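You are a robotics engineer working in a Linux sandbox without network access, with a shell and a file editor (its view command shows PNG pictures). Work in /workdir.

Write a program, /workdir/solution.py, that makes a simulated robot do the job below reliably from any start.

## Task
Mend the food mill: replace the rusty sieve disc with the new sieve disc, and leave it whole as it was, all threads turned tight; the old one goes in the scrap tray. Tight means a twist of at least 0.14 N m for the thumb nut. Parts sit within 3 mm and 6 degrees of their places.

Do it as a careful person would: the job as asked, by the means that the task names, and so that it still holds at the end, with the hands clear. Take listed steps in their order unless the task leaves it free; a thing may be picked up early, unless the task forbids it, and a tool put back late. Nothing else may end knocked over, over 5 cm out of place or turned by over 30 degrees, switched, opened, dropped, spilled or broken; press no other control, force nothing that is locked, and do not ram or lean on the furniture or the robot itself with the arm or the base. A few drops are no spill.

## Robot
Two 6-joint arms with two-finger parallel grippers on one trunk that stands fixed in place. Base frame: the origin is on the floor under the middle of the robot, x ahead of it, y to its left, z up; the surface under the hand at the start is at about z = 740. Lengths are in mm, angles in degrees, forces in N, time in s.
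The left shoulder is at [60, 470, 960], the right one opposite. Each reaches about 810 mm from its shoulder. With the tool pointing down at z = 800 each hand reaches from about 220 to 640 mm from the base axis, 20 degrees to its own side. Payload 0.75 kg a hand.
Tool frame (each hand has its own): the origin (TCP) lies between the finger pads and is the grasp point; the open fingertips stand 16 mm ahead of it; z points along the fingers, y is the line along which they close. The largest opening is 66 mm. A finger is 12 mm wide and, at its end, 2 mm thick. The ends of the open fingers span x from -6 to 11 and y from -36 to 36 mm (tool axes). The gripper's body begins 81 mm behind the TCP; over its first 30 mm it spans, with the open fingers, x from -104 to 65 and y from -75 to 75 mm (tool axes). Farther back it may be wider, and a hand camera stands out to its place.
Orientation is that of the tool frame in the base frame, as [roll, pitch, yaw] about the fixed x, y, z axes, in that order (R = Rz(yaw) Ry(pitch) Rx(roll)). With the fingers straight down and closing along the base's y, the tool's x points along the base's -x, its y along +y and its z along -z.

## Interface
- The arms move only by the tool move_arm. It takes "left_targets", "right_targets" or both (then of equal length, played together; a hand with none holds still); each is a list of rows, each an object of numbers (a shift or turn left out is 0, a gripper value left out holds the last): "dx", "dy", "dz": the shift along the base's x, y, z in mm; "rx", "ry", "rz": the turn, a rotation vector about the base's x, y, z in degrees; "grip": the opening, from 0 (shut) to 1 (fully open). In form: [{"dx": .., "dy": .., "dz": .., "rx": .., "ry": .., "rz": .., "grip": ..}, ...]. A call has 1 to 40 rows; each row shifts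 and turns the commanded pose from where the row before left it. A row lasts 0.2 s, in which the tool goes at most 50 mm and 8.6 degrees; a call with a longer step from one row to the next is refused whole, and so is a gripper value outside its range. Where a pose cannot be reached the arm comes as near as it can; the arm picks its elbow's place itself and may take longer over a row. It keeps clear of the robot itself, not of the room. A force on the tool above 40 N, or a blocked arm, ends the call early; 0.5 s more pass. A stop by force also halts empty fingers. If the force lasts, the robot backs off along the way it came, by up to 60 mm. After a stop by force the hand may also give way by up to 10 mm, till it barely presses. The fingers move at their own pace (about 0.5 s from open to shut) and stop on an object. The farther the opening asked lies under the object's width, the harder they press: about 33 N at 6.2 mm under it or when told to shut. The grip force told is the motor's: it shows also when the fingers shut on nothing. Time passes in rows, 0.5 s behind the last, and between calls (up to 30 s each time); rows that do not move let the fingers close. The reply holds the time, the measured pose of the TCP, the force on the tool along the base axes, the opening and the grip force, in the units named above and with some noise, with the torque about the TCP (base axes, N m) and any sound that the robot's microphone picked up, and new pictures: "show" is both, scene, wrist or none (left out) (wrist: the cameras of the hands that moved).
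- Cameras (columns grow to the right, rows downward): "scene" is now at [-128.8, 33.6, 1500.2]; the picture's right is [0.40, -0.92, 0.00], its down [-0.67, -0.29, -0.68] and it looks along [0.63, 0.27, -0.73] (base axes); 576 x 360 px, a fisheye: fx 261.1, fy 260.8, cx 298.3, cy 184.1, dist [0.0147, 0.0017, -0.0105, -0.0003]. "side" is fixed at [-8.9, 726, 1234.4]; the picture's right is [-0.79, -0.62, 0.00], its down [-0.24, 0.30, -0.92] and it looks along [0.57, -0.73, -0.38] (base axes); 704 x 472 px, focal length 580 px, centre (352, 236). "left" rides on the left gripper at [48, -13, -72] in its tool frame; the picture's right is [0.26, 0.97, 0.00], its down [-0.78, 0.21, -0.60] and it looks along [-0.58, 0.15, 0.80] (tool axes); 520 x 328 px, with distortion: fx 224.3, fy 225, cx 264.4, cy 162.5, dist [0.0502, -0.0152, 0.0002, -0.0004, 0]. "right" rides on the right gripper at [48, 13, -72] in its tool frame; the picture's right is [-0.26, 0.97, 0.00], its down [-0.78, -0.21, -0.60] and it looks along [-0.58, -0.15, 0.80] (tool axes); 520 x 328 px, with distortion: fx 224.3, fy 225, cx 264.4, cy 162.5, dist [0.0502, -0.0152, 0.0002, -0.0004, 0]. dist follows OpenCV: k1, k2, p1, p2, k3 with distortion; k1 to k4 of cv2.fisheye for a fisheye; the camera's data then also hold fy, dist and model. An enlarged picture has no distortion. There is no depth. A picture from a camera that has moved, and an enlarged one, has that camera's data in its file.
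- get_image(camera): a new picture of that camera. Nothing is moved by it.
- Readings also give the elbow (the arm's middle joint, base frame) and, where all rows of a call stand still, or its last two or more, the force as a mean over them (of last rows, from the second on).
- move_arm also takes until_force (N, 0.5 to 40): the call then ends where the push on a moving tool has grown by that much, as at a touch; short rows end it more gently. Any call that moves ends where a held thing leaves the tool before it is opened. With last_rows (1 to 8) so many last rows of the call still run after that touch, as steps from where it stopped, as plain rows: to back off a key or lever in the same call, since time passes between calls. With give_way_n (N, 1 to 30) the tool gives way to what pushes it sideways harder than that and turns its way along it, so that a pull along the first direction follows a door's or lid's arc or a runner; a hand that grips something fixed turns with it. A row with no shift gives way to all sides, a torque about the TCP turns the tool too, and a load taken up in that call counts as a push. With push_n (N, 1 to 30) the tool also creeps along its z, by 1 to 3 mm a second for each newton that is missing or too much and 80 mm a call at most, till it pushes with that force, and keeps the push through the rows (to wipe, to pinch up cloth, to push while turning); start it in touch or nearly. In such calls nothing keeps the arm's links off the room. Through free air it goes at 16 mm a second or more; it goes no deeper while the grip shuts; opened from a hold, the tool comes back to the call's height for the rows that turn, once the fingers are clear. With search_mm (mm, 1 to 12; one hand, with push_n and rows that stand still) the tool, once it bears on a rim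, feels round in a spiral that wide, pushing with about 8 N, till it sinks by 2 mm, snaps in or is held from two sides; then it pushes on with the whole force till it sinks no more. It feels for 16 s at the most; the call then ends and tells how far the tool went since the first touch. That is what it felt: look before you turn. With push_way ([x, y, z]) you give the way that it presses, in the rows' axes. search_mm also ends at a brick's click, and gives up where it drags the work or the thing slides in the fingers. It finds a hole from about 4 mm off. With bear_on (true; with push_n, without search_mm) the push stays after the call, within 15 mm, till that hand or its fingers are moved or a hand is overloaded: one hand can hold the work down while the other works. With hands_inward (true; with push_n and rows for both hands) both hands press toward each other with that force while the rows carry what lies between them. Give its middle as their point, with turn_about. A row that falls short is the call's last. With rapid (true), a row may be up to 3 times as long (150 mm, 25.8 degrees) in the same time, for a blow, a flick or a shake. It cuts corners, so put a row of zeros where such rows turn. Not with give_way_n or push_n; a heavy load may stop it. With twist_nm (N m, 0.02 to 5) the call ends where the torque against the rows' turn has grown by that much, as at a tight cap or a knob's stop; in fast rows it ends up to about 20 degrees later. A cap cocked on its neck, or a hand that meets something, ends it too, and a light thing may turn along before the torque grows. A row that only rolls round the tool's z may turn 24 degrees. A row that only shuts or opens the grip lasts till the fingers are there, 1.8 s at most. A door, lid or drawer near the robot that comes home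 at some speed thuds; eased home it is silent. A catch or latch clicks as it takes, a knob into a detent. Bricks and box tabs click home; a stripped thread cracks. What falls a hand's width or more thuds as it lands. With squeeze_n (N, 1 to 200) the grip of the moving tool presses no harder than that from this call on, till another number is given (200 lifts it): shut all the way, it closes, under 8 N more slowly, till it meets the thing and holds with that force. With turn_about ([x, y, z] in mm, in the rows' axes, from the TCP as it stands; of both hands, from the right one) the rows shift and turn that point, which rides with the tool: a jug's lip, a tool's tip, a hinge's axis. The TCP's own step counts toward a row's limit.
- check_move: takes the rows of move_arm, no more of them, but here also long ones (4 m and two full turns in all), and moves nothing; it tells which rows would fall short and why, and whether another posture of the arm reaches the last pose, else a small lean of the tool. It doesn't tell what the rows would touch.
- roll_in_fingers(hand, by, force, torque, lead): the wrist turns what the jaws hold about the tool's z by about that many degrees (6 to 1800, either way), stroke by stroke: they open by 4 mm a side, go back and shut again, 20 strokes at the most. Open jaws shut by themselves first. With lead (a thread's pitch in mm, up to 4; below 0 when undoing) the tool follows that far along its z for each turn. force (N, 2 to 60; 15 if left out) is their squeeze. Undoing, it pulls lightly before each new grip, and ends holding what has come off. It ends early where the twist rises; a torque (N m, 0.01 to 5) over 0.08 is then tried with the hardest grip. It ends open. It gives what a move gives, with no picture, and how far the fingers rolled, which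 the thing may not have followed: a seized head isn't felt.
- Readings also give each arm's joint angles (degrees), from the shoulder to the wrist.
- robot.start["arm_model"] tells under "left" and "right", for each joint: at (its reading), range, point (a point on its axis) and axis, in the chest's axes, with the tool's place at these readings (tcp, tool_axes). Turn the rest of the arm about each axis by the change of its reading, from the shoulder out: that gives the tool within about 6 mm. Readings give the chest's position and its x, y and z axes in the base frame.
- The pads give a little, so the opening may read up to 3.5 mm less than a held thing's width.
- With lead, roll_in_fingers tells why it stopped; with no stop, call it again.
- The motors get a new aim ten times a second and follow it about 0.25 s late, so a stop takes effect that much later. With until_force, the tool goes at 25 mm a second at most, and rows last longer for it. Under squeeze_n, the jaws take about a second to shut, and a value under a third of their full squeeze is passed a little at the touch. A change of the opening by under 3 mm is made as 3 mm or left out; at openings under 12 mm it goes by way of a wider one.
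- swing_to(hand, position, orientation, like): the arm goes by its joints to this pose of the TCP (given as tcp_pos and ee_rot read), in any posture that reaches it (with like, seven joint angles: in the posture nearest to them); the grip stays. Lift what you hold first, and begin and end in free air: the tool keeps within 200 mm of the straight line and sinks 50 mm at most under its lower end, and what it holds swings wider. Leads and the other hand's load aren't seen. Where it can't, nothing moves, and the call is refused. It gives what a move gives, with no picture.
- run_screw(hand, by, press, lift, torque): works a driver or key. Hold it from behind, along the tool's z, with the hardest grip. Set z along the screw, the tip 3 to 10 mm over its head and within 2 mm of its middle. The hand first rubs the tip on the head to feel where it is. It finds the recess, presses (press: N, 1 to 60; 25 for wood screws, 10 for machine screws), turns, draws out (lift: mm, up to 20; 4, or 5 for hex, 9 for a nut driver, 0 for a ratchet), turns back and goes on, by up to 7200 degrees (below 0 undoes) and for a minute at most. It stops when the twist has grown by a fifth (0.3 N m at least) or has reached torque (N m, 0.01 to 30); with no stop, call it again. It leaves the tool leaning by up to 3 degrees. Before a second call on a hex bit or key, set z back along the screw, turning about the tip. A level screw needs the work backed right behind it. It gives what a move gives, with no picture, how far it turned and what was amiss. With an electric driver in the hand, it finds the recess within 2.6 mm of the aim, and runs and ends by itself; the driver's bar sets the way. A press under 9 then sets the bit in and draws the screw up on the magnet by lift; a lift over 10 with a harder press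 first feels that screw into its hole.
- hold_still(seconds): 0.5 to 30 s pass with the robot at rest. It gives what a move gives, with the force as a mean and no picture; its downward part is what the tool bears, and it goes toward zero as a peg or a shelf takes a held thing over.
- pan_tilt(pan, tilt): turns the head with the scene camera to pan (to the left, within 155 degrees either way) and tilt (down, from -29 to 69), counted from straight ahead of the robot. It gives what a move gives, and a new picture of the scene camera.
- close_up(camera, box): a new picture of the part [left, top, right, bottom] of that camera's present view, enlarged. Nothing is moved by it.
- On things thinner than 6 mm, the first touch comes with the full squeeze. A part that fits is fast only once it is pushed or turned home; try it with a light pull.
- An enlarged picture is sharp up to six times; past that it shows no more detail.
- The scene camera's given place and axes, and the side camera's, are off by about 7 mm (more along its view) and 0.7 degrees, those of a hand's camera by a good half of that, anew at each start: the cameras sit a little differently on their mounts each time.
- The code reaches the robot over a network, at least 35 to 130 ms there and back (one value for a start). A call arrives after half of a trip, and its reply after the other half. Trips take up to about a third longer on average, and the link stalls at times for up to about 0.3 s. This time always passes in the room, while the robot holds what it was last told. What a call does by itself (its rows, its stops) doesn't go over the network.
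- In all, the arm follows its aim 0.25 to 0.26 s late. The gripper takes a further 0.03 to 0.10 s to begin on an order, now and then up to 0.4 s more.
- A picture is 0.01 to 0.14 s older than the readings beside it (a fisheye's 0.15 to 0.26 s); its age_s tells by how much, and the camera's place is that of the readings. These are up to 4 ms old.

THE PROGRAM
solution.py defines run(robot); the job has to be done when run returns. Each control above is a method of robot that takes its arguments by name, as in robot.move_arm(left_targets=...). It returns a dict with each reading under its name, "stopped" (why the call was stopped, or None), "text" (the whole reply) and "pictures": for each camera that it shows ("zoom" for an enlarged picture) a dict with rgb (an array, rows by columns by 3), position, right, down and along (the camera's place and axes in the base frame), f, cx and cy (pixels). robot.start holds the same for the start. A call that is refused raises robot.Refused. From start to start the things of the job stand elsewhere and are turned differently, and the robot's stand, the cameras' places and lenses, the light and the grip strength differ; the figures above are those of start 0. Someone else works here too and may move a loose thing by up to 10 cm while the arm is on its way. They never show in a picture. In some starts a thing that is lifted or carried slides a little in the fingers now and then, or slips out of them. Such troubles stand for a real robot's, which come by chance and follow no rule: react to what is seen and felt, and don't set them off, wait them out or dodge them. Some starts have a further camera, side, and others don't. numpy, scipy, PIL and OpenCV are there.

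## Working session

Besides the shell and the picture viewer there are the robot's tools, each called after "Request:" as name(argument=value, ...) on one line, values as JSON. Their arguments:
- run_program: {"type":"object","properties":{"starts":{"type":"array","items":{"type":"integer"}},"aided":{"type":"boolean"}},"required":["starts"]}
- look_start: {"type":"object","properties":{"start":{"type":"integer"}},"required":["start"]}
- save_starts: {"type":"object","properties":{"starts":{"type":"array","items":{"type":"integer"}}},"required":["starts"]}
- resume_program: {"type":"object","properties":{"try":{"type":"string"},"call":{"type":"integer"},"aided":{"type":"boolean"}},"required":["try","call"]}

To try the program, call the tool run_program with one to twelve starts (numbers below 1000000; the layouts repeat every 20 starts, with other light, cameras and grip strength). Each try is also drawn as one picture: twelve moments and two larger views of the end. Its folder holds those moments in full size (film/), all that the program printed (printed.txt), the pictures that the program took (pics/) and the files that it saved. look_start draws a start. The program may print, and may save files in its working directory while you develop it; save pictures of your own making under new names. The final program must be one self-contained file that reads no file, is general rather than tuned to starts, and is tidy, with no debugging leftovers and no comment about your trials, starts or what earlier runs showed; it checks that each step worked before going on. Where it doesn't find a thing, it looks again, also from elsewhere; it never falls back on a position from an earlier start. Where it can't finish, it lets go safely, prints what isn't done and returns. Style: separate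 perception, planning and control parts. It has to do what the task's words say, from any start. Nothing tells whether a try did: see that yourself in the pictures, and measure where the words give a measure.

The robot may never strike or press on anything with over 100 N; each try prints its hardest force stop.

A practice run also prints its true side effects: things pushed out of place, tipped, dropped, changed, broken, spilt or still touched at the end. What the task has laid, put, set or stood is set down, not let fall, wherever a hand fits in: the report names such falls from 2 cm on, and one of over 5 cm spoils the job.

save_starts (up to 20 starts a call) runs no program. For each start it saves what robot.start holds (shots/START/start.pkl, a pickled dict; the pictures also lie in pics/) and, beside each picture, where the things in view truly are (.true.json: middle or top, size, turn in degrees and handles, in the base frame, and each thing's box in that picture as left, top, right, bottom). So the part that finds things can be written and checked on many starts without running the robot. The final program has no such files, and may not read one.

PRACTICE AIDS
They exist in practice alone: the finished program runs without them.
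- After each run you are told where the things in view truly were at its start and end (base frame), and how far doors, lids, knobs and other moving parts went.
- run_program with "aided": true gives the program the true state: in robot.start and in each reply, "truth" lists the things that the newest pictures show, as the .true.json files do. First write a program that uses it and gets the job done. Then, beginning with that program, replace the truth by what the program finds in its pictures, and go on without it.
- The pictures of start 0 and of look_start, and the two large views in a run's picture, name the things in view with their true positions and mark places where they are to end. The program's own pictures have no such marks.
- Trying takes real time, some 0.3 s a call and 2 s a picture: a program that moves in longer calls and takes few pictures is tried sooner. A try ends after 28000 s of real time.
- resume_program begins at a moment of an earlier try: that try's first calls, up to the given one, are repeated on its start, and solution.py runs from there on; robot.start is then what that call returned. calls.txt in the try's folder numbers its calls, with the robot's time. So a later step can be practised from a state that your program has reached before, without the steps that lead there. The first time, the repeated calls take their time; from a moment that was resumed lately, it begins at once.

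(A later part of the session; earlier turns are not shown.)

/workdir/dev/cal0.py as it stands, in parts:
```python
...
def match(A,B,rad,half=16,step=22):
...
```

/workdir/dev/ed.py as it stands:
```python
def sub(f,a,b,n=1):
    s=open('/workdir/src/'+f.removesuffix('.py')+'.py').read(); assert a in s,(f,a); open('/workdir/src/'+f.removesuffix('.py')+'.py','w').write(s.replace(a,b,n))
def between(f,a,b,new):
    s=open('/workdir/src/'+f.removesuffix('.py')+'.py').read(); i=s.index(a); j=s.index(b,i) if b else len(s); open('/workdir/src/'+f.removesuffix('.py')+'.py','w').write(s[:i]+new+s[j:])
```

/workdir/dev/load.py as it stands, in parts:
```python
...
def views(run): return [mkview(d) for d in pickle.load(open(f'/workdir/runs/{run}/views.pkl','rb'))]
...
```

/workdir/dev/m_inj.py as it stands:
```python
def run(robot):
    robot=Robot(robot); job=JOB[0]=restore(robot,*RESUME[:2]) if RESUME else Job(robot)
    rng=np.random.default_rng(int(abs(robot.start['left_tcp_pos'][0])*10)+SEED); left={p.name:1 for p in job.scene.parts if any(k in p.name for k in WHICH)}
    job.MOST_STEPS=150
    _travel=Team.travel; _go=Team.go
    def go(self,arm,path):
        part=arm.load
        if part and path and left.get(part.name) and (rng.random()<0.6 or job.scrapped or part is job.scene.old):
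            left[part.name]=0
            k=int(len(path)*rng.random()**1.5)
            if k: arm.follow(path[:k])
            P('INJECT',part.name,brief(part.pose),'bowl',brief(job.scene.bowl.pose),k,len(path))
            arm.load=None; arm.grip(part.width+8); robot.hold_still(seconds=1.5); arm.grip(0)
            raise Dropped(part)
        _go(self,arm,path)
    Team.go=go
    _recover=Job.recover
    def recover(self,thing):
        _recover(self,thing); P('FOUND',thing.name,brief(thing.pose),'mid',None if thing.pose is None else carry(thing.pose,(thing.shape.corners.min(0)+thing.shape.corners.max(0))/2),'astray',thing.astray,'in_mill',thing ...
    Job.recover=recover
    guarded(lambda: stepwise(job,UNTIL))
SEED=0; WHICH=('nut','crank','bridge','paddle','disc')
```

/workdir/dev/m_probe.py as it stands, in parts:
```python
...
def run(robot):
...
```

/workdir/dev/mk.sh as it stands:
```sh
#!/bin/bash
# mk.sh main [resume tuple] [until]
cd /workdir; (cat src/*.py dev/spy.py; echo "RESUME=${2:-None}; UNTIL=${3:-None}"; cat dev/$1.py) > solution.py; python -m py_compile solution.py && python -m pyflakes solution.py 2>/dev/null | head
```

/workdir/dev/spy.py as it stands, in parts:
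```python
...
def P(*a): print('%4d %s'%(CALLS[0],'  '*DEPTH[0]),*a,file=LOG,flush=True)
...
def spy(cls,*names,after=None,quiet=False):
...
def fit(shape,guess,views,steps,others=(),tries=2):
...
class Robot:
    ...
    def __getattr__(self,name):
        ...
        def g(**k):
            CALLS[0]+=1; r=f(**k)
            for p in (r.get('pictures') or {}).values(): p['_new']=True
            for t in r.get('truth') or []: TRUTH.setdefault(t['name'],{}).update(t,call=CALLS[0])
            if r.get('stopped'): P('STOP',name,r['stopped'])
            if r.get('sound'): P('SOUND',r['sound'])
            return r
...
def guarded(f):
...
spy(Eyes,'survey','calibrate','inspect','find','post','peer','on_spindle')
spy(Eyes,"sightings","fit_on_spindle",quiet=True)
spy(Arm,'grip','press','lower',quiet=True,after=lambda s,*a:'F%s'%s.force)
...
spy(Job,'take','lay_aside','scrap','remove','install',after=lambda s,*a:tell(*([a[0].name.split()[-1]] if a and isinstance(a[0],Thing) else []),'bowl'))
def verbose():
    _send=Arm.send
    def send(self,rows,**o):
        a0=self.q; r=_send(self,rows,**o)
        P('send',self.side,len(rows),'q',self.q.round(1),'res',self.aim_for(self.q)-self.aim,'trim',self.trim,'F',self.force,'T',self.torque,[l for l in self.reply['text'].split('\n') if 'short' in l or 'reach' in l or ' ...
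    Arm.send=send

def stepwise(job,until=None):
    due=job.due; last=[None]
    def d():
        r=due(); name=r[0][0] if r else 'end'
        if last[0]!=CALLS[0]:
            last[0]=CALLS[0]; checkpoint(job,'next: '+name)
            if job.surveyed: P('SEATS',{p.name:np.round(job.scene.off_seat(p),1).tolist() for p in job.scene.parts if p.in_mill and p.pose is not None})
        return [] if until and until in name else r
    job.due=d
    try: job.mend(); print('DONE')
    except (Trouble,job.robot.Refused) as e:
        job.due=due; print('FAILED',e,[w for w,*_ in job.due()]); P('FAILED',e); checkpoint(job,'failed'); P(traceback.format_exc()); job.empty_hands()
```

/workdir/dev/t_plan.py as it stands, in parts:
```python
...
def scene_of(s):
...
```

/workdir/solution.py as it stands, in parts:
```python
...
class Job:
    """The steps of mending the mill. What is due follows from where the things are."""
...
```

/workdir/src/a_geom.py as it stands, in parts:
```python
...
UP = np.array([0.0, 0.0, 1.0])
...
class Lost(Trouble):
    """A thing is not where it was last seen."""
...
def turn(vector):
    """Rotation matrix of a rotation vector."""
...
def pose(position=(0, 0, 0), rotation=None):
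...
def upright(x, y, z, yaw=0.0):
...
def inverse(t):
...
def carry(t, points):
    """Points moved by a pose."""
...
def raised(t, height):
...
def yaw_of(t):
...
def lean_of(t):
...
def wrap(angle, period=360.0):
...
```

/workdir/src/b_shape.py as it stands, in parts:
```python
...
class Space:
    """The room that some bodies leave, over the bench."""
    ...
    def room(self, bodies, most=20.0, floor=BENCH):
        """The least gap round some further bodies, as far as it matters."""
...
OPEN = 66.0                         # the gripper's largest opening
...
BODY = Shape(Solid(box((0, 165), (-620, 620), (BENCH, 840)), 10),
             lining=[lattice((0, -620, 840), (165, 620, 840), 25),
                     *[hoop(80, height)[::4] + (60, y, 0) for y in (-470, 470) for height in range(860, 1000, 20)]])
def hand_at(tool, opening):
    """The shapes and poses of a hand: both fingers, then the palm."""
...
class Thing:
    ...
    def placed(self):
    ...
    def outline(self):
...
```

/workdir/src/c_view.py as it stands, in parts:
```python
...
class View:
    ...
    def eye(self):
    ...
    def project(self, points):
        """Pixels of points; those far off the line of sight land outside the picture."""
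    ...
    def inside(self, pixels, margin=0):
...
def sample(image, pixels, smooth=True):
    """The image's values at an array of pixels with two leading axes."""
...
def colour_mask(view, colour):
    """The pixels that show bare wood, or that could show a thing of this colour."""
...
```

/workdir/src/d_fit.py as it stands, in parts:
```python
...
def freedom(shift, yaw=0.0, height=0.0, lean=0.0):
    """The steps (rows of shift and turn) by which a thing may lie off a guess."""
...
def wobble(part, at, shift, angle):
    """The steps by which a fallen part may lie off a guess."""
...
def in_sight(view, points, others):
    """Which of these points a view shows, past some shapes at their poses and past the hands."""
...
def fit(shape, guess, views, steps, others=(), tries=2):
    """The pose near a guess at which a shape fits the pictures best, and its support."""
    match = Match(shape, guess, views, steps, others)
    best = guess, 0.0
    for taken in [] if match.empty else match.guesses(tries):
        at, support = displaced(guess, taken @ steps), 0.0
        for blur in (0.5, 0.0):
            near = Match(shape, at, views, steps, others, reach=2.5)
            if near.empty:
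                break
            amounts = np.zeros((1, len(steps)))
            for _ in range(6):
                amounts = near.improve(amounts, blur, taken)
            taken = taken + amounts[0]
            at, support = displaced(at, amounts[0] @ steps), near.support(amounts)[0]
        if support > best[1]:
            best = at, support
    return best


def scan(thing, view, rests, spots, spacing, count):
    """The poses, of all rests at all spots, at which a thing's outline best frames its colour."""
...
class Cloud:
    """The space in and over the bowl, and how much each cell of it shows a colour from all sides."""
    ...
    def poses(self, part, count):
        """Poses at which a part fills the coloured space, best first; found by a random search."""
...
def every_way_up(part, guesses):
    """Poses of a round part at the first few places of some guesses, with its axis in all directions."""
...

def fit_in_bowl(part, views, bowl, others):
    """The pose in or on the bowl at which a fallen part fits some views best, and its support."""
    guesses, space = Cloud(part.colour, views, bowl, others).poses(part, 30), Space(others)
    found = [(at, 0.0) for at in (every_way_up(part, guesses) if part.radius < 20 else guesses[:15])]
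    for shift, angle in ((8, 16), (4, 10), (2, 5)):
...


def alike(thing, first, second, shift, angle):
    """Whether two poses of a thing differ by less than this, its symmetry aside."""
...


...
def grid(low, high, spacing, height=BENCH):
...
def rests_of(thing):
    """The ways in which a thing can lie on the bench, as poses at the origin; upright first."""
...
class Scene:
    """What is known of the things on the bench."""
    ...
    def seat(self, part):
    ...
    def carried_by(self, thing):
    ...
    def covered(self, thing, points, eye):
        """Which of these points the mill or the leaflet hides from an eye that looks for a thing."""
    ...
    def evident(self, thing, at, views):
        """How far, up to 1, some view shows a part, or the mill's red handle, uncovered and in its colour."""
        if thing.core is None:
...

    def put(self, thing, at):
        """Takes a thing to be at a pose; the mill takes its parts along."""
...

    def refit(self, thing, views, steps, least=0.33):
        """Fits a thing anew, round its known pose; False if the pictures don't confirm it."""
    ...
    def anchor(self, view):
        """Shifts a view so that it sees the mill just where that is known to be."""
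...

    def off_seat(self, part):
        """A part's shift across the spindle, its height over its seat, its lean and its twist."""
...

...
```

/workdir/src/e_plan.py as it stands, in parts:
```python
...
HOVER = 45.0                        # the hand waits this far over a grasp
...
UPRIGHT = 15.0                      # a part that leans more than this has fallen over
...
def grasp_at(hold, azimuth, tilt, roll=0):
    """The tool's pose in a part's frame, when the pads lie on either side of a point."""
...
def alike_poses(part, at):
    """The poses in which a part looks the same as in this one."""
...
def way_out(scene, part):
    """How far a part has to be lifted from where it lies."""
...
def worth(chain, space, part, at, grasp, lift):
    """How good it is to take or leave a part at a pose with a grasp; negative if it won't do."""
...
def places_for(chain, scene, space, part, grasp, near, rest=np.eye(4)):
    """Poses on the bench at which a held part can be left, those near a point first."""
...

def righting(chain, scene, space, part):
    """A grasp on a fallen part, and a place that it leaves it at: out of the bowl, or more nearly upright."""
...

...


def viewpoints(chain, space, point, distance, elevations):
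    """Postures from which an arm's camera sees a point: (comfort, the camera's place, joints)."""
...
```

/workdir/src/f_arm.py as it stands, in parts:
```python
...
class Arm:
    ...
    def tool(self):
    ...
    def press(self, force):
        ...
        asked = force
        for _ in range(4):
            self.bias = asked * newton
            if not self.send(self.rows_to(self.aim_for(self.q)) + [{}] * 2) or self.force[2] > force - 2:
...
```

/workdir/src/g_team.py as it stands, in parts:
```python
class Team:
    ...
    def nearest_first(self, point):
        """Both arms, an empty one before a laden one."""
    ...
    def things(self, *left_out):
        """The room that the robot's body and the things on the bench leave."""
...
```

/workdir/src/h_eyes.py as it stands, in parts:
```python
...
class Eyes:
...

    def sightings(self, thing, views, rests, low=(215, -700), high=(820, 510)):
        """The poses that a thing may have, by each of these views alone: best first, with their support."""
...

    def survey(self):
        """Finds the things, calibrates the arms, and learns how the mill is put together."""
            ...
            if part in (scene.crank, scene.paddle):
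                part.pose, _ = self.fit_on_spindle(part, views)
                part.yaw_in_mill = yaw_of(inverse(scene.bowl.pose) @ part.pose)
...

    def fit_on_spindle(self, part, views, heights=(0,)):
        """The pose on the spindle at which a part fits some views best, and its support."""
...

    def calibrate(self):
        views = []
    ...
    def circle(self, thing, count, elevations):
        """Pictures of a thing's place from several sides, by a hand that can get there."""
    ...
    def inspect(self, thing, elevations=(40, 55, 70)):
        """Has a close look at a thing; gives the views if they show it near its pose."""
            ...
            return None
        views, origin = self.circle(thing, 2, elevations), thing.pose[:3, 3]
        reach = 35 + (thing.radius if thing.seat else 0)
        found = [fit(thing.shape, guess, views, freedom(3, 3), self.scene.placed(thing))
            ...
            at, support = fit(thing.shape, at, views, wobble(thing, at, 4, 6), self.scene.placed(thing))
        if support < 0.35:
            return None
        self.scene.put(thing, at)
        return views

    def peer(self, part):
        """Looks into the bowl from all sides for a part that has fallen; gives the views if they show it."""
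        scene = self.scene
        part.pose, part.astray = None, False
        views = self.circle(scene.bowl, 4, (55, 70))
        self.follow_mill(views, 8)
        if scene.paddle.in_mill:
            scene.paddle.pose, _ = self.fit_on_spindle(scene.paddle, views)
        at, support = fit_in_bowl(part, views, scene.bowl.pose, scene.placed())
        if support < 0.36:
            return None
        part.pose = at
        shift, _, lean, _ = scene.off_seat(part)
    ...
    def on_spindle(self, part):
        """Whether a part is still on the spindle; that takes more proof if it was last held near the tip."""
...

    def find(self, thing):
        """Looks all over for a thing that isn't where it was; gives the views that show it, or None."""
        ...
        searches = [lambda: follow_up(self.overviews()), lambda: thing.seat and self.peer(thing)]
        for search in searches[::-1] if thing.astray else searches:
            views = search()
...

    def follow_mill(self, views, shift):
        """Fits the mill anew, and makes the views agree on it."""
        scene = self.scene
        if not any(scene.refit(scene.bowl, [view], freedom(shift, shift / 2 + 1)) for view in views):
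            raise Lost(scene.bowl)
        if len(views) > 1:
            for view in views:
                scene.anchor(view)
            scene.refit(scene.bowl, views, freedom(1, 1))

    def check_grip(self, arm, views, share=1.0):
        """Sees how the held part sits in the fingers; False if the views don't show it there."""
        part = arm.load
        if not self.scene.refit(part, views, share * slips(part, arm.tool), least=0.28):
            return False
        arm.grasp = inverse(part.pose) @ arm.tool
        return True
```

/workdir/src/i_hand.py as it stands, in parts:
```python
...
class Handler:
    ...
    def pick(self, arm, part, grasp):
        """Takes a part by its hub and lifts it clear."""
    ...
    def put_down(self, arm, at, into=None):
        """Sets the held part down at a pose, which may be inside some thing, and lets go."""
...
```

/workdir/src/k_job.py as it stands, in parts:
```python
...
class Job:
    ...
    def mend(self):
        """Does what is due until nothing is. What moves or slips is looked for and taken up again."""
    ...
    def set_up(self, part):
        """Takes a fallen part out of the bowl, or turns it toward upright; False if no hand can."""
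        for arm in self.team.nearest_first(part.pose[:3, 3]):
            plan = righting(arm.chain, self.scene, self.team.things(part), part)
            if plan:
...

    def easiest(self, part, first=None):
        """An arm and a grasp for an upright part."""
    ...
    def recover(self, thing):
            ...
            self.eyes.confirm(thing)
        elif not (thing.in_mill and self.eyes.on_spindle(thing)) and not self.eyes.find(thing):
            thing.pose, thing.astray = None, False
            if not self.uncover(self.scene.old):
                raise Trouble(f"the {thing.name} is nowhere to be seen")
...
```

```bash
cd /workdir/dev; cat > e1.py <<'EOF'
from ed import *
# pure fitting moves from Eyes to Scene
between('h_eyes','    def sightings(self','    def survey(self','')
between('h_eyes','    def fit_on_spindle(self','    def calibrate(self','')
between('h_eyes','    def follow_mill(self','    def check_grip(self','')
s=open('/workdir/src/h_eyes.py').read()
for n in('sightings','fit_on_spindle','follow_mill'): s=s.replace('self.%s('%n,'self.scene.%s('%n)
open('/workdir/src/h_eyes.py','w').write(s)
for f in('i_hand','j_nut','k_job'):
    s=open('/workdir/src/%s.py'%f).read()
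    for n in('fit_on_spindle','follow_mill'): s=s.replace('self.eyes.%s('%n,'self.scene.%s('%n)
    open('/workdir/src/%s.py'%f,'w').write(s)
between('d_fit','def fit_in_bowl(','def alike(thing','''def fit_fallen(part, guesses, views, others):
    """The best fit of a fallen part from some rough guesses, and its support; it lies on something, not in it."""
    space, found = Space(others), [(at, 0.0) for at in guesses]
    for shift, angle in ((8, 16), (4, 10), (2, 5)):
        found = [max(fit(part.shape, at, views, wobble(part, at, shift, angle), others, 1 + (shift < 8)),
                     (at, support), key=lambda entry: entry[1]) for at, support in found]
        borne = [entry for entry in found if -4 - shift < space.room([(part.shape, entry[0])], 8) < shift / 2 + 1.5]
        found = sorted(borne, key=lambda entry: -entry[1])[:5]
    return found[0] if found else (None, 0.0)


''')
sub('d_fit','''    def off_seat(self, part):''','''    def follow_mill(self, views, shift):
        """Fits the mill anew, and makes the views agree on it."""
        if not any(self.refit(self.bowl, [view], freedom(shift, shift / 2 + 1)) for view in views):
            raise Lost(self.bowl)
        if len(views) > 1:
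            for view in views:
                self.anchor(view)
            self.refit(self.bowl, views, freedom(1, 1))

    def sightings(self, thing, views, rests, low=(215, -700), high=(820, 510)):
        """The poses that a thing may have, by each of these views alone: best first, with their support."""
        spacing = float(np.clip(thing.radius / 6, 3, 10))
        spots, found = grid(low, high, spacing), []
        for view, rest in itertools.product(views, rests):
            seen = spots[view.inside(view.project(spots), 10)]
            seen = seen[~self.covered(thing, seen + 0.4 * thing.height * UP, view.eye)]
            turns = [upright(0, 0, 0, yaw) @ rest
                     for yaw in np.arange(0, 360 if lean_of(rest) % 179 > 1 else max(thing.period, 1), 8)]
            for guess in scan(thing, view, turns, seen, spacing, 5 if rest is rests[0] else 3) if len(seen) else []:
                at, support = fit(thing.shape, guess, [view], freedom(1.3 * spacing, 6), self.placed(thing))
                found.append((at, support * self.evident(thing, at, [view])))
        others = Space(self.placed(thing, *self.carried_by(thing)))
        return sorted((entry for entry in found if others.room([(thing.shape, entry[0])], 5, 0) > -12),
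                      key=lambda entry: -entry[1])

    def identify(self, thing, views):
        """The pose near its known one at which a thing fits some close views best, and its support."""
        origin, others = thing.pose[:3, 3], self.placed(thing)
        reach = 35 + (thing.radius if thing.seat else 0)
        guesses = [at for at, _ in self.sightings(thing, views, rests_of(thing), origin - reach, origin + reach)[:8]]
        found = [fit(thing.shape, guess, views, freedom(3, 3, 2 * bool(thing.seat)), others) for guess in guesses]
        if thing.seat:
            at, support = fit_fallen(thing, guesses, views, others)
            found += [(at, support - 0.04)] if support else []
        else:
            found.append(fit(*thing.placed, views, freedom(8, 5), others))
        return max(((at, support * self.evident(thing, at, views)) for at, support in found),
                   key=lambda entry: entry[1], default=(None, 0.0))

    def fit_on_spindle(self, part, views, heights=(0,)):
        """The pose on the spindle at which a part fits some views best, and its support."""
        guesses = [self.seat(part) @ upright(0, 0, height, yaw) for height in heights
                   for yaw in wrap(np.arange(0, max(part.period, 1), 15), part.period or 360)]
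        return max((fit(part.shape, guess, views, freedom(1, 9, 2, 3), self.placed(part), 1)
                    for guess in guesses), key=lambda entry: entry[1])

    def fit_in_bowl(self, part, views):
        """The pose loose in or on the bowl at which a part fits some views best, and its support."""
        guesses = Cloud(part.colour, views, self.bowl.pose, self.placed(part)).poses(part, 30)
        guesses = every_way_up(part, guesses) if part.radius < 20 else guesses[:15]
        return fit_fallen(part, guesses, views, self.placed(part))

    def off_seat(self, part):''')
sub('h_eyes','''        views, origin = self.circle(thing, 2, elevations), thing.pose[:3, 3]
''','''        views = self.circle(thing, 2, elevations)
        at, support = self.scene.identify(thing, views)
''')
between('h_eyes','''        reach = 35 + (thing.radius''','''        if support < 0.35''','')
EOF
python e1.py; sed -i 's/^spy(Eyes,"sightings","fit_on_spindle",quiet=True)/spy(Scene,"sightings","fit_on_spindle","fit_in_bowl","identify",quiet=True)/' spy.py
cat > cases.py <<'EOF'
from load import *
import re,os
TN={'thumb nut':'nut','crank':'crank','bridge':'bridge','paddle':'paddle','rusty disc':'rusty','new disc':'disc','food mill':'bowl'}
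def scene_at(run,call):
    S=pickle.load(open(f'/workdir/runs/{run}/states.pkl','rb')); k=max(c for c in S if c<=call); sc=Scene(); by={t.name:t for t in sc.things}
    for n,d in S[k]['things'].items(): by[n].__dict__.update(d)
    return sc,by
def groups(run,kind):
    """(thing name, first call, last call, truth text) for each inspect/peer/on_spindle inside a recover"""
    L=open(f'/workdir/runs/{run}/log.txt').read().split('\n'); out=[]; cur=[]; op=None
    for l in L:
        m=re.match(r' *(\d+) +(%s)\((.*?)[,)]'%kind,l)
        if m: op=(m[2],m[3],int(m[1]))
        m=re.match(r' *(\d+) +(= (%s)|.*FOUND|sightings|find|inspect|peer|on_spindle|uncover)'%kind,l)
        if m and op and int(m[1])>op[2]: cur.append((op[1],op[2],int(m[1]))); op=None
        m=re.match(r' *(\d+) +FOUND (.*?) (<|None).*T:(.*)',l)
        if m:
            t=re.search(TN[m[2]]+r' \[(.*?)\] y(\S+) t(\d+)',m[4]) if m[2] in TN else None
            out+=[(*c,m[2],None if not t else (np.array(eval(t[1])),float(t[2]),float(t[3]))) for c in cur]; cur=[]
        if 'CHECKPOINT' in l: cur=[]
    return out
def mid(t,at): return carry(at,(t.shape.corners.min(0)+t.shape.corners.max(0))/2)
def b(at): return 'None' if at is None else '<%.0f %.0f %.0f y%.0f l%.0f>'%(*at[:3,3],yaw_of(at),lean_of(at))
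EOF
cat > t_id.py <<'EOF'
from cases import *
import sys
from multiprocessing import Pool
def one(run):
    vs=views(run); seen={}; out=[]
    for name,a,z,sought,truth in groups(run,'inspect'):
        if name!=sought or truth is None: continue
        seen[name]=seen.get(name,0)+1
        if seen[name]>2: continue
        V=[v for v in vs if a<v.call<=z and v.side][:2]
        if len(V)<2: continue
        sc,by=scene_at(run,a); t=by[name]
        if name!='food mill':
            f=getattr(V[0],'fits',{}).get(name)
            if not f: continue
            t.pose=f[0]
        t0=time.time(); at,s=sc.identify(t,V)
        out.append('%s %d V%d %s %s s%.2f %s | T %s y%.0f t%.0f %.0fs'%(run[4:],a,V[0].n,name,b(at),s,'' if at is None else (mid(t,at)-truth[0]).round(),*truth,time.time()-t0))
    return out
if __name__=='__main__':
    for o in Pool(4).map(one,[r for r in sorted(os.listdir('/workdir/runs')) if r[:3] in sys.argv[1:]]): print('\n'.join(o))
EOF
nproc; time OMP_NUM_THREADS=1 python t_id.py 036
```

```text
2
start0 287 V81 food mill <461 -86 740 y-52 l0> s0.54 [-3.  3.  0.] | T [439 -51 821] y-53 t0 5s
start0 409 V130 food mill <495 -73 740 y-56 l0> s0.00 [ -5. 166.   0.] | T [ 478 -199  821] y-93 t0 6s
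start0 428 V142 bridge <776 766 740 y3 l15> s0.31 [ 305. 1008.  -93.] | T [ 471 -245  843] y-93 t0 11s
start0 432 V144 bridge <545 224 753 y-180 l87> s0.30 [ 74. 480. -90.] | T [ 471 -245  843] y-93 t0 13s
start0 446 V152 crank <483 -48 748 y-91 l75> s0.35 [ 75. 161. -56.] | T [ 425 -238  806] y-34 t92 13s
start0 450 V154 crank <461 -27 752 y-93 l90> s0.25 [ 16. 184. -55.] | T [ 425 -238  806] y-34 t92 14s
start14 223 V58 crank <473 -195 751 y-174 l90> s0.56 [ 2. -6. -1.] | T [ 441 -173  752] y-174 t90 14s
start14 253 V66 bridge <705 582 759 y179 l116> s0.34 [233. 778.   3.] | T [ 472 -186  751] y-145 t0 13s
start14 257 V68 bridge <534 237 838 y-165 l88> s0.29 [ 62. 434.  88.] | T [ 472 -186  751] y-145 t0 9s
start14 308 V85 paddle <513 -350 740 y-3 l0> s0.68 [18.  2.  0.] | T [ 506 -353  784] y-122 t0 11s
start14 384 V100 food mill <423 -87 740 y-105 l0> s0.67 [ 2. -6.  0.] | T [436 -38 821] y-105 t0 5s
start14 398 V106 food mill <423 -87 740 y-105 l0> s0.69 [ 3. -6.  0.] | T [436 -38 821] y-105 t0 6s
start14 440 V127 rusty disc <303 42 739 y-0 l0> s0.68 [ 3. -5. -0.] | T [300  47 753] y29 t0 5s
start15 190 V51 thumb nut <417 -322 740 y-0 l0> s0.61 [-1.  8. -0.] | T [ 418 -330  748] y148 t0 6s
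start15 336 V87 food mill <358 -148 740 y-90 l0> s0.11 [-2.  7.  0.] | T [ 364 -109  821] y-88 t0 6s
start15 345 V93 rusty disc <579 -431 740 y-0 l0> s0.00 [ 217. -276.  -33.] | T [ 362 -155  786] y-88 t0 2s
start15 349 V95 rusty disc <408 -693 740 y0 l0> s0.00 [  46. -538.  -33.] | T [ 362 -155  786] y-88 t0 4s
start15 362 V101 food mill <358 -147 740 y-86 l0> s0.13 [-5.  7.  0.] | T [ 364 -109  821] y-88 t0 6s
start15 453 V121 new disc <302 -391 739 y0 l0> s0.71 [ 1.  7. -1.] | T [ 301 -398  753] y-35 t0 5s
start15 542 V139 paddle <333 -313 769 y-33 l103> s0.46 [-1.  7. -0.] | T [ 362 -287  753] y-34 t103 12s
start15 556 V147 paddle <333 -313 769 y-33 l103> s0.45 [-1.  7.  0.] | T [ 362 -287  753] y-34 t103 10s
start16 182 V50 thumb nut <451 -313 739 y0 l0> s0.64 [-6. 11. -1.] | T [ 457 -324  748] y130 t0 6s
start16 216 V58 crank <506 -433 739 y140 l0> s0.66 [-4. 12. -1.] | T [ 488 -428  759] y139 t0 11s
start16 249 V66 bridge <477 -490 739 y33 l0> s0.62 [-3. 12. -1.] | T [ 480 -502  751] y-148 t0 10s
start16 337 V92 food mill <393 -175 740 y-79 l0> s0.00 [-11.  10.   0.] | T [ 399 -140  821] y-81 t0 4s
start16 346 V98 rusty disc <504 -499 768 y-98 l152> s0.04 [  93. -305.  -37.] | T [ 407 -189  793] y-83 t18 2s
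start16 350 V100 rusty disc <472 -433 768 y102 l152> s0.01 [  70. -247.  -37.] | T [ 407 -189  793] y-83 t18 2s
start16 363 V106 food mill <393 -176 740 y-79 l0> s0.00 [-11.  10.   0.] | T [ 399 -140  821] y-81 t0 6s
start17 216 V53 crank <492 -445 740 y133 l3> s0.58 [-3. -8.  0.] | T [ 476 -417  760] y133 t2 12s
start17 285 V64 paddle <528 -364 741 y84 l3> s0.53 [-10.   9.   0.] | T [ 541 -360  785] y-35 t3 12s
start17 350 V87 food mill <384 -127 740 y-39 l0> s0.65 [ 3. -7.  0.] | T [349 -88 821] y-39 t0 3s
start17 387 V106 food mill <384 -127 740 y-39 l0> s0.63 [ 3. -7.  0.] | T [349 -88 821] y-39 t0 3s
start18 195 V50 thumb nut <638 553 755 y29 l90> s0.38 [257. 694. -28.] | T [ 385 -148  783] y-51 t180 5s
start18 199 V52 thumb nut <740 546 744 y-171 l54> s0.19 [353. 700. -35.] | T [ 385 -148  783] y-51 t180 5s
start18 345 V109 bridge <341 -302 739 y59 l0> s0.58 [ 3. -4. -1.] | T [ 338 -298  751] y-121 t0 13s
start18 451 V136 rusty disc <298 57 739 y-0 l0> s0.61 [ 6. -3. -1.] | T [292  60 753] y-46 t0 4s
start18 512 V149 new disc <442 210 768 y-73 l152> s0.18 [ 64. 447.  -3.] | T [ 373 -234  759] y-87 t0 4s
start18 516 V151 new disc <378 -238 745 y0 l0> s0.50 [ 5. -4. -1.] | T [ 373 -234  759] y-87 t0 3s
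start18 522 V153 food mill <365 -132 740 y-117 l0> s0.59 [ 4. -5.  0.] | T [384 -88 821] y-116 t0 3s
start18 536 V161 food mill <365 -132 740 y-116 l0> s0.60 [ 4. -5.  0.] | T [384 -88 821] y-116 t0 3s
start18 795 V221 crank <494 -335 752 y121 l90> s0.55 [ 4. -4. -1.] | T [ 460 -317  752] y121 t90 8s
start18 826 V229 crank <449 -438 751 y173 l90> s0.55 [ 4. -4. -1.] | T [ 420 -412  752] y173 t90 6s
start19 188 V50 thumb nut <598 -599 740 y-0 l0> s0.00 [ 136. -498.  -38.] | T [ 462 -101  786] y-133 t36 4s
start19 192 V52 thumb nut <719 603 755 y-159 l90> s0.26 [255. 711. -31.] | T [ 462 -101  786] y-133 t36 7s
start19 287 V84 bridge <487 -369 740 y43 l0> s0.48 [  1. -15.  -0.] | T [ 486 -354  751] y-136 t0 8s
start19 352 V95 rusty disc <293 40 739 y-0 l0> s0.60 [ 10. -10.  -0.] | T [283  50 753] y-44 t0 2s
start19 390 V107 new disc <246 -360 740 y-0 l0> s0.73 [  1. -10.  -0.] | T [ 245 -350  753] y-127 t0 4s
start4 216 V53 crank <375 -229 739 y-85 l0> s0.66 [-11.  13.  -1.] | T [ 388 -270  759] y-87 t0 13s
start4 246 V61 bridge <825 805 762 y-167 l180> s0.30 [ 354. 1029.   -2.] | T [ 471 -224  753] y-114 t1 8s
start4 250 V63 bridge <621 332 740 y12 l0> s0.36 [150. 556.  -2.] | T [ 471 -224  753] y-114 t1 5s
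start4 302 V80 paddle <490 -225 774 y-177 l107> s0.42 [-11.  17.   0.] | T [ 499 -284  756] y-178 t106 5s
start4 337 V88 rusty disc <415 215 768 y-107 l152> s0.40 [-26.  21. -14.] | T [438 200 771] y27 t21 2s
start4 342 V90 food mill <363 -32 740 y-64 l0> s0.67 [-19.  12.   0.] | T [365  -1 821] y-65 t0 3s
start4 347 V92 food mill <363 -32 740 y-64 l0> s0.62 [-19.  12.   0.] | T [365  -1 821] y-65 t0 3s
real	1m54.109s
user	3m39.831s
sys	0m1.848s
```

```bash
cd /workdir/dev; cat > e1.py <<'EOF'
from ed import *
between('d_fit','''        """How far, up to 1, some view shows a part, or''','''    def put(self''','''        """A weight for a pose, by how the views show a part, or the mill's red handle, in its colour there."""
        if thing.core is None:
            return 1.0
        points = carry(at, thing.core[::len(thing.core) // 300 + 1])
        seen = np.array([in_sight(view, points, self.placed(thing)) for view in views])
        tinted = np.array([sample(colour_mask(view, thing.colour if thing.seat else "red").astype(np.uint8),
                                  view.project(points)[None], False)[0] for view in views]) > 0
        shown = min((seen & tinted).mean(1).max() / 0.4, 1.0)
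        return shown if thing.seat else 1 + 0.25 * shown - (seen & ~tinted).mean(1).max() * (1 - shown)

''')
sub('d_fit','''            at, support = fit_fallen(thing, guesses, views, others)
''','''            flip = pose(thing.middle, turn((180, 0, 0))) @ pose(-thing.middle)
            at, support = fit_fallen(thing, guesses + [at @ flip for at in guesses if not thing.period], views, others)
''')
sub('h_eyes','if support < 0.35:\n            return None\n        self.scene.put','if support < (0.4 if thing.seat else 0.33):\n            return None\n        self.scene.put')
EOF
python e1.py; cat > t_id2.py <<'EOF'
from cases import *
for run,a,n,name in [('036_start4',337,88,'rusty disc'),('036_start18',516,151,'new disc'),('036_start15',336,87,'food mill'),('036_start16',337,92,'food mill'),('036_start15',190,51,'thumb nut')]:
    V=[v for v in views(run) if v.n in(n,n+1)]; sc,by=scene_at(run,a); t=by[name]
    if t.seat: t.pose=V[0].fits[name][0]
    at,s=sc.identify(t,V); print(run,name,b(at),s,mid(t,at))
EOF
python t_id2.py; grep -n "FOUND thumb" -B12 ../runs/036_start18/log.txt | tail -14 | cut -c1-150; python sv.py 036_start4 "[88,89]" 1.0 3
```

```text
036_start4 rusty disc <413 220 758 y-128 l21> 0.5336268260741795 [413.57 215.06 769.98]
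036_start18 new disc <378 -238 745 y180 l0> 0.49900816737181836 [ 377.76 -237.79  757.79]
036_start15 food mill <358 -148 740 y-86 l0> 0.6513046211509615 [ 359.08 -101.98  821.4 ]
036_start16 food mill <393 -175 740 y-79 l0> 0.6256488880859906 [ 388.03 -129.97  821.4 ]
036_start15 thumb nut <417 -322 740 y-0 l0> 0.606314578496129 [ 417.06 -321.57  747.75]
--
953- 937    = inspect [V257,V258] 
954- 937  FOUND food mill <407.5 -91.7 740.0 y-111.5 l0.0> mid [427.56 -50.73 821.4 ] astray False in_mill False  T: bowl [422, -46, 821] y-111.0 t0
955- 937  CHECKPOINT next: find the thumb nut 1537s
956- 937  SEATS {'new disc': [1.2, -0.9, 2.2, 0.0], 'paddle': [1.2, -0.5, 0.3, -0.4], 'bridge': [2.0, -0.4, 1.1, -1.2], 'crank': [1.1, -1.8, 0.9, 3.2]
957- 937  recover(thumb nut)
958- 937    clear_hands()
959- 937    find(thumb nut)
960- 942      sightings(thumb nut, [V260,V261,V262], [<0.0 0.0 0.0 y0.0 l0.0>,<0.0 0.0 14.8 y-37.5 l90.0>,<0.0 0.0 15.7 y180.0 l180.0>,<0.0 0.0 4.6 y4
961- 942      inspect(thumb nut)
962- 946        sightings(thumb nut, [V263,V264], [<0.0 0.0 0.0 y0.0 l0.0>,<0.0 0.0 14.8 y-37.5 l90.0>,<0.0 0.0 15.7 y180.0 l180.0>,<0.0 0.0 4.6 y4.3 
963- 946      = inspect [V263,V264] 
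964- 946    = find [V263,V264] 
965: 946  FOUND thumb nut <358.6 98.6 735.6 y37.8 l1.9> mid [358.43  98.36 743.41] astray False in_mill False  T: bowl [422, -46, 821] y-111.0 t0; nut
```

View /tmp/m.png

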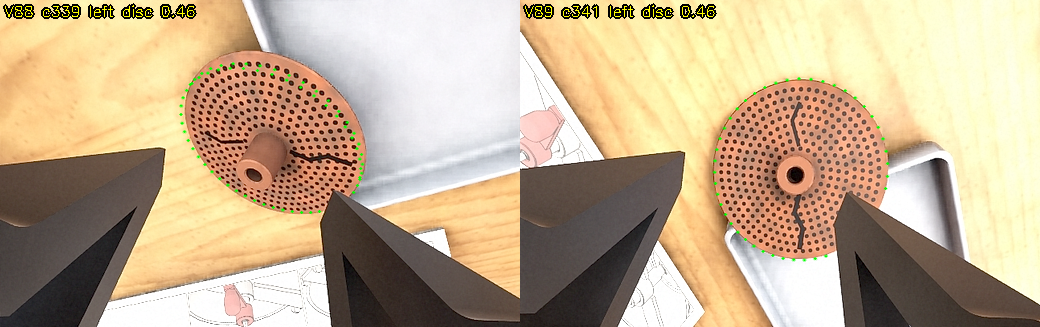

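```bash
cd /workdir/dev; cat > t_bowl.py <<'EOF'
from cases import *
import sys
from multiprocessing import Pool
def one(run):
    vs=views(run); seen={}; out=[]
    for name,a,z,sought,truth in groups(run,'peer'):
        seen[name]=seen.get(name,0)+1
        if seen[name]>2: continue
        V=[v for v in vs if a<v.call<=z and v.side][:4]
        sc,by=scene_at(run,a); t=by[name]; t.pose=None
        f=V[0].fits['food mill']; sc.put(sc.bowl,f[1]) if 0 else None
        sc.bowl.pose=f[1]
        for n,p in f[4]: by[n].pose=p
        for x in sc.things:
            if x is not sc.bowl and x.name not in [n for n,p in f[4]]: x.pose=None
        t0=time.time(); on,s0=sc.fit_on_spindle(t,V,(0,4,8,12)); e0=sc.evident(t,on,V)
        t1=time.time(); at,s=sc.fit_in_bowl(t,V)
        out.append('%s %d V%d %s ON %s s%.2f e%.2f | %s s%.2f e%.2f %s | T %s %.0fs %.0fs'%(run[4:],a,V[0].n,name,b(inverse(sc.seat(t))@on),s0,e0,b(at),s,0 if at is None else sc.evident(t,at,V),'' if at is None or truth is None else (mid(t,at)-truth[0]).round(),truth,t1-t0,time.time()-t1))
    return out
if __name__=='__main__':
    for o in Pool(2).map(one,[r for r in sorted(os.listdir('/workdir/runs')) if r[:3] in sys.argv[1:]]): print('\n'.join(o))
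EOF
time OMP_NUM_THREADS=1 python t_bowl.py 036 | sed 's/array//; s/  */ /g'; cat > t_id2.py <<'EOF'
from cases import *
for run,a,n,name in [('036_start18',942,263,'thumb nut')]:
    V=[v for v in views(run) if v.n in(n,n+1)]; sc,by=scene_at(run,a); t=by[name]
    if t.seat: t.pose=V[0].fits[name][0]
    at,s=sc.identify(t,V); print(run,name,b(at),s,mid(t,at))
EOF
python t_id2.py
```

```text
start0 401 V126 bridge ON <0 0 12 y-39 l0> s0.12 e1.00 | <517 -64 850 y178 l46> s0.20 e1.00 [ 47. 134. 36.] | T (([ 478, -199, 821]), -93.0, 0.0) 7s 4s
start0 454 V156 crank ON <0 0 0 y-118 l1> s0.12 e0.67 | <417 -207 826 y-33 l91> s0.54 e1.00 [-1. 4. 0.] | T (([ 425, -238, 806]), -34.0, 92.0) 10s 5s
start0 478 V164 crank ON <-0 0 -0 y-172 l0> s0.12 e0.12 | <417 -207 826 y-33 l90> s0.52 e1.00 [-1. 4. 0.] | T (([ 425, -238, 806]), -34.0, 92.0) 11s 4s
start14 213 V53 crank ON <-0 0 -0 y-144 l0> s0.13 e0.18 | <466 74 847 y-95 l38> s0.24 e1.00 [ 12. 217. 103.] | T (([ 441, -173, 752]), -174.0, 90.0) 10s 3s
start14 265 V72 bridge ON <0 -0 -0 y-0 l1> s0.13 e1.00 | <401 -188 849 y-178 l95> s0.22 e1.00 [-73. 9. 97.] | T (([ 472, -186, 751]), -145.0, 0.0) 7s 4s
start14 342 V93 rusty disc ON <0 1 4 y0 l1> s0.36 e0.76 | <446 -65 810 y137 l84> s0.56 e1.00 [ 3. -5. -0.] | T (([434, -69, 812]), -62.0, 83.0) 0s 6s
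start14 408 V112 rusty disc ON <-0 -0 3 y-0 l4> s0.36 e0.34 | <346 -134 866 y135 l94> s0.30 e1.00 [ -99. -105. 44.] | T (([436, -38, 821]), -105.0, 0.0) 0s 3s
start15 353 V97 rusty disc ON <-0 0 -0 y0 l2> s0.54 e1.00 | None s0.00 e0.00 | T (([ 362, -155, 786]), -88.0, 0.0) 0s 6s
start15 366 V103 rusty disc ON <-0 0 -0 y0 l1> s0.53 e1.00 | <345 -162 778 y152 l42> s0.20 e1.00 [-10. -3. 1.] | T (([ 362, -155, 786]), -88.0, 0.0) 0s 7s
start16 354 V102 rusty disc ON <-1 -1 12 y-0 l1> s0.37 e1.00 | <392 -173 779 y165 l167> s0.53 e1.00 [-16. 18. -27.] | T (([ 407, -189, 793]), -83.0, 18.0) 0s 6s
start16 367 V108 rusty disc ON <-1 -1 7 y-0 l1> s0.38 e1.00 | <387 -185 813 y-87 l159> s0.25 e1.00 [-24. 7. 8.] | T (([ 407, -189, 793]), -83.0, 18.0) 0s 6s
start17 396 V112 rusty disc ON <0 0 -1 y0 l0> s0.47 e1.00 | <363 -151 771 y-169 l35> s0.23 e1.00 [-15. -25. -4.] | T (([ 383, -120, 786]), -36.0, 0.0) 0s 9s
start18 203 V54 thumb nut ON <0 0 -1 y0 l0> s0.12 e1.00 | <405 -164 776 y-39 l92> s0.28 e1.00 [ 14. -11. -7.] | T (([ 385, -148, 783]), -51.0, 180.0) 0s 14s
start18 388 V123 paddle ON <-0 -0 0 y0 l0> s0.62 e1.00 | <364 -132 777 y-117 l0> s0.62 e1.00 [ 5. -3. 0.] | T (([ 354, -139, 821]), -116.0, 0.0) 6s 6s
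start19 200 V56 thumb nut ON <-0 -0 -1 y-0 l1> s0.09 e0.94 | <471 -120 781 y120 l33> s0.30 e1.00 [ 7. -15. 2.] | T (([ 462, -101, 786]), -133.0, 36.0) 0s 13s
start4 258 V67 bridge ON <-0 0 4 y0 l0> s0.11 e1.00 | <422 5 882 y57 l109> s0.13 e1.00 [-56. 222. 125.] | T (([ 471, -224, 753]), -114.0, 1.0) 8s 5s
036_start18 thumb nut <358 98 756 y-180 l180> 0.5913754326016218 [358.45  98.03 748.09]
real	1m27.155s
user	2m43.066s
sys	0m4.957s
```

```bash
cd /workdir/dev; cat > e1.py <<'EOF'
from ed import *
sub('d_fit','freedom(3, 3, 2 * bool(thing.seat))','freedom(3, 3, 3 * bool(thing.seat))')
between('d_fit','    def fit_in_bowl(self','    def off_seat(self','''    def search_bowl(self, part, views):
        """Sees if a part is on the spindle, or else loose in or on the bowl; False if the views show neither."""
        needed = 0.22 if part.in_mill else 0.32
        threaded, support = self.fit_on_spindle(part, views, (0, 4, 8, 12))
        support *= self.evident(part, threaded, views)
        guesses = Cloud(part.colour, views, self.bowl.pose, self.placed(part)).poses(part, 30)
        guesses = every_way_up(part, guesses) if part.radius < 20 else guesses[:15]
        part.pose, loose_support = fit_fallen(part, guesses, views, self.placed(part))
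        if loose_support < max(0.36, support + 0.04):
            part.pose = threaded if support > needed else None
        if part.pose is None:
            part.in_mill = False
            return False
        shift, _, lean, _ = self.off_seat(part)
        part.in_mill = shift < 5 and lean < 20
        part.astray = not part.in_mill
        return True

''')
between('h_eyes','    def peer(self, part):','    def find(self','''    def peer(self, part):
        """Looks into the bowl from all sides for a part; gives the views if they show it."""
        scene = self.scene
        part.in_mill = part.in_mill and scene.off_seat(part)[1] < part.gates[0] - 3
        part.pose, part.astray = scene.seat(part) if part.in_mill else None, False
        views = self.circle(scene.bowl, 4, (55, 70))
        scene.follow_mill(views, 8)
        if scene.paddle.in_mill:
            scene.paddle.pose, _ = scene.fit_on_spindle(scene.paddle, views)
        return views if scene.search_bowl(part, views) else None

''')
sub('h_eyes','''        for search in searches[::-1] if thing.astray else searches:''','''        over_bowl = thing.seat and (thing.pose is None or self.scene.off_seat(thing)[0] < 130)
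        for search in searches[::-1] if over_bowl else searches:''')
sub('k_job','''        elif not (thing.in_mill and self.eyes.on_spindle(thing)) and not self.eyes.find(thing):
            thing.pose, thing.astray = None, False
''','''        elif not self.eyes.find(thing):
            thing.pose = None
''')
EOF
python e1.py; sed -i 's/"fit_in_bowl"/"search_bowl"/' spy.py; cat t_right.py; grep -n "self.scene" ../src/h_eyes.py | head -50
```

```text
from t_plan import *
sc,R,L=scene_of(5)
for p in sc.parts: p.pose=None; p.in_mill=False
for p in sc.parts[1:]:
    for r in rests_of(p)[1:]:
        p.pose=upright(430,-380,740,70)@r; out=[round(lean_of(p.pose))]; t=time.time()
        while lean_of(p.pose)>UPRIGHT:
            plan=righting(R,sc,Space(sc.placed(p)),p)
            if not plan: out.append('STUCK'); break
            g,at=plan; out.append('(hand %.0f->%.0f at %s)'%(180-lean_of(p.pose@g),180-lean_of(at@g),carry(g,PAD).round())); p.pose=at; out.append(round(lean_of(at)))
        print(p.name,*out,'%.1fs'%(time.time()-t),flush=True)
    p.pose=None
11:        self.robot, self.team, self.scene = robot, team, scene
39:        scene = self.scene
44:            found = self.scene.sightings(thing, views, [np.eye(4)])
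52:                part.pose, _ = self.scene.fit_on_spindle(part, views)
72:            options = [(comfort - 100 * self.scene.covered(thing, middle[None], eye)[0], azimuth_of(middle - eye), q)
90:        at, support = self.scene.identify(thing, views)
93:        self.scene.put(thing, at)
98:        scene = self.scene
110:            for guess, support in self.scene.sightings(thing, views, rests_of(thing))[:4]:
113:                    self.scene.put(thing, guess)
120:        over_bowl = thing.seat and (thing.pose is None or self.scene.off_seat(thing)[0] < 130)
137:        top = carry(self.scene.bowl.pose, (0, 0, 140))
155:        top = carry(self.scene.bowl.pose, box((-100, 100), (-70, 70), (RIM,)))
156:        return self.look(watcher, np.vstack([top, carry(self.scene.bowl.pose, [(0, 0, TIP + 10)]),
162:        if not self.scene.refit(part, views, share * slips(part, arm.tool), least=0.28):
```

```bash
cd /workdir/dev; cat > t_right.py <<'EOF'
from t_plan import *
from multiprocessing import Pool
def one(a):
    name,ri=a; rng=np.random.default_rng(ri); res=[]; t=time.time()
    for k in range(N):
        sc,R,L=scene_of(int(rng.integers(20))); p=[x for x in sc.parts if x.name==name][0]; r=rests_of(p)[ri]
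        for x in sc.parts:
            if x.seat>=p.seat and x is not sc.new: x.pose=None; x.in_mill=False
        while True:
            p.pose=upright(*(sc.bowl.pose[:2,3]+rng.normal((0,-130),(80,130))),740,rng.uniform(0,360))@r
            if Space(sc.placed(p)).room([p.placed],5,0)>1 and p.outline[:,0].min()>225 and np.linalg.norm(p.pose[:2,3]-sc.bowl.pose[:2,3])>80: break
        out=[]
        for step in range(4):
            if lean_of(p.pose)<UPRIGHT: break
            sp=Space([(BODY,np.eye(4))]+sc.placed(p))
            plan=righting(R,sc,sp,p) or righting(L,sc,sp,p)
            if not plan: out.append('X'); break
            p.pose=plan[1]; out.append(str(round(lean_of(p.pose))))
        res.append('>'.join(out))
    return '%s rest %.0f: %s %.0fs'%(name,lean_of(r),' '.join(res),time.time()-t)
N=int(sys.argv[1])
if __name__=='__main__':
    for o in Pool(2).imap(one,[(p.name,i) for p in Scene().parts[1:] for i in range(1,len(rests_of(p))) if len(sys.argv)<3 or any(k in p.name for k in sys.argv[2:])]): print(o,flush=True)
EOF
time OMP_NUM_THREADS=1 python t_right.py 8
```

```text
multiprocessing.pool.RemoteTraceback: 
"""
Traceback (most recent call last):
  File "/workdir/dev/t_right.py", line 16, in one
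    plan=righting(R,sc,sp,p) or righting(L,sc,sp,p)
         ~~~~~~~~^^^^^^^^^^^
  File "<string>", line 130, in righting
ValueError: min() iterable argument is empty
"""

The above exception was the direct cause of the following exception:

Traceback (most recent call last):
  File "/workdir/dev/t_right.py", line 23, in <module>
    for o in Pool(2).imap(one,[(p.name,i) for p in Scene().parts[1:] for i in range(1,len(rests_of(p))) if len(sys.argv)<3 or any(k in p.name for k in sys.argv[2:])]): print(o,flush=True)
             ~~~~~~~~~~~~^^^^^^^^^^^^^^^^^^^^^^^^^^^^^^^^^^^^^^^^^^^^^^^^^^^^^^^^^^^^^^^^^^^^^^^^^^^^^^^^^^^^^^^^^^^^^^^^^^^^^^^^^^^^^^^^^^^^^^^^^^^^^^^^^^^^^^^^^^^^^
ValueError: min() iterable argument is empty

real	0m4.904s
user	0m8.637s
sys	0m0.320s
```

```bash
cd /workdir/dev; cat > e1.py <<'EOF'
from ed import *
between('e_plan','def righting(chain','def viewpoints(','''def regrasps(chain, scene, space, part, at, lift, rests):
    """Grasps on a fallen part at a pose, each with a place on the bench where it leaves it in one of these rests."""
    def handy(tool):
        return tool[2, 2] < -0.35 and abs(tool[2, 1]) < 0.55

    if any(space.room([(part.shape, raised(at, height))], 3, 0) < -2 for height in np.arange(15, lift, 10)):
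        return
    grasps = [grasp_at(hold, azimuth, tilt, roll) for hold in part.holds for azimuth in range(0, 360, 10)
              for tilt in range(0, 180, 13) for roll in (0, 180)]
    options = [(worth(chain, space, part, at, grasp, lift), grasp) for grasp in grasps if handy(at @ grasp)]
    options = sorted(((value - 20 * abs((at @ grasp)[2, 1]), grasp) for value, grasp in options if value > 0),
                     key=lambda option: -option[0])
    for rest in rests:
        ways = [(grasp, alike_rest) for _, grasp in options for alike_rest in alike_poses(part, rest)
                if handy(alike_rest @ grasp) and Space([]).room(hand_at(alike_rest @ grasp, OPEN), 1, 0) > 0]
        for grasp, alike_rest in ways[::len(ways) // 20 + 1]:
            places = places_for(chain, scene, space, part, grasp, at[:3, 3], alike_rest)
            yield from ((grasp, place) for place in itertools.islice(places, 1))


def righting(chains, scene, space, part):
    """An arm's chain, a grasp on a fallen part and a place to leave it at; or None.

    The part then lies more nearly upright, or else so that a further step can make it so.
    """
    def steps(at, lift, rests):
        return ((chain, *step) for chain in chains for step in regrasps(chain, scene, space, part, at, lift, rests))

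    def better(at):
        return [rest for rest in rests if lean_of(rest) < max(lean_of(at) - UPRIGHT, 1)]

    rests, lift = sorted(rests_of(part), key=lean_of), way_out(scene, part)
    best = next(steps(part.pose, lift, better(part.pose)), None)
    for step in [] if best else itertools.islice(steps(part.pose, lift, rests), 0, 40, 4):
        if next(steps(step[2], HOVER, better(step[2])), None):
            return step
        best = best or (step if part.astray else None)
    return best


''')
between('k_job','''        for arm in self.team.nearest_first(part.pose[:3, 3]):
            plan = righting''','''    def easiest''','''        arms = {arm.chain: arm for arm in self.team.nearest_first(part.pose[:3, 3]) if not arm.load}
        plan = righting(list(arms), self.scene, self.team.things(part), part)
        if not plan:
            return False
        chain, grasp, place = plan
        self.handler.pick(arms[chain], part, grasp)
        self.handler.put_down(arms[chain], place)
        if not self.eyes.inspect(part):
            raise Lost(part)
        return True

''')
EOF
python e1.py; sed -i 's/plan=righting(R,sc,sp,p) or righting(L,sc,sp,p)/plan=righting([R,L],sc,sp,p)/; s/p.pose=plan\[1\]/p.pose=plan[2]/' t_right.py; time OMP_NUM_THREADS=1 timeout 560 python t_right.py 8
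```

```text
new disc rest 152: X X X X X X X X 13s
new disc rest 180: X X X X X X X X 13s
paddle rest 118: 118>0 118>0 118>0 118>0 118>0 X 0 X 42s
paddle rest 103: 103>0 X 0 103>0 103>0 103>0 X 0 42s
paddle rest 180: 103>103>0 103>103>0 103>0 103>0 103>0 103>103>0 103>180>103>103 103>0 69s
bridge rest 90: 0 90>0 0 X 0 90>0 0 0 19s
bridge rest 90: 0 0 0 0 0 0 0 0 12s
bridge rest 180: 90>0 90>0 90>0 90>0 90>0 90>0 90>0 90>0 38s
crank rest 82: 0 0 0 0 82>0 82>0 0 0 23s
crank rest 150: 82>0 150>82>0 82>0 90>0 90>0 X 90>0 82>0 39s
crank rest 150: 90>0 150>90>0 90>0 82>0 90>0 X 90>0 150>90>0 49s
crank rest 90: X 0 0 X 0 0 0 0 18s
crank rest 90: 0 0 0 0 0 0 0 0 12s
crank rest 164: 90>0 150>90>0 150>90>90>0 90>0 X 150>90>0 82>0 90>0 69s
crank rest 90: X X 0 0 0 0 X X 16s
thumb nut rest 90: X X 0 38>0 X 0 X 0 12s
thumb nut rest 180: 90>38>0 X 90>38>0 90>38>0 90>38>0 X X 90>0 33s
thumb nut rest 38: 0 0 0 0 0 0 0 0 16s
real	4m32.839s
user	8m48.304s
sys	0m2.765s
```

```bash
cd /workdir/dev; cat > e1.py <<'EOF'
from ed import *
sub('k_job','''        for _ in range(4):
            if lean_of(part.pose) < UPRIGHT''','''        for _ in range(6):
            if lean_of(part.pose) < UPRIGHT''')
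EOF
python e1.py
python - <<'EOF'
s=open('/workdir/dev/m_inj.py').read()
i=s.index('    _recover=Job.recover'); j=s.index('    guarded(')
blk=s[i:j]; open('/workdir/dev/m_inj.py','w').write(s[:i]+s[j:])
import textwrap
t=open('/workdir/dev/spy.py').read()
t=t.replace("def verbose():",textwrap.dedent(blk)+"def verbose():")
t=t.replace("            if r.get('sound')","            if 'out of reach' in r.get('text',''): P('SHORT',[l for l in r['text'].split('\\n') if 'out of reach' in l])\n            if r.get('sound')")
t=t.replace("    try: job.mend(); print('DONE')","    try: job.mend(); print('DONE',{t.name:t.mishaps for t in job.scene.things if t.mishaps})")
open('/workdir/dev/spy.py','w').write(t)
EOF
cd ..; dev/mk.sh m_job
```

```text
(no output)
```

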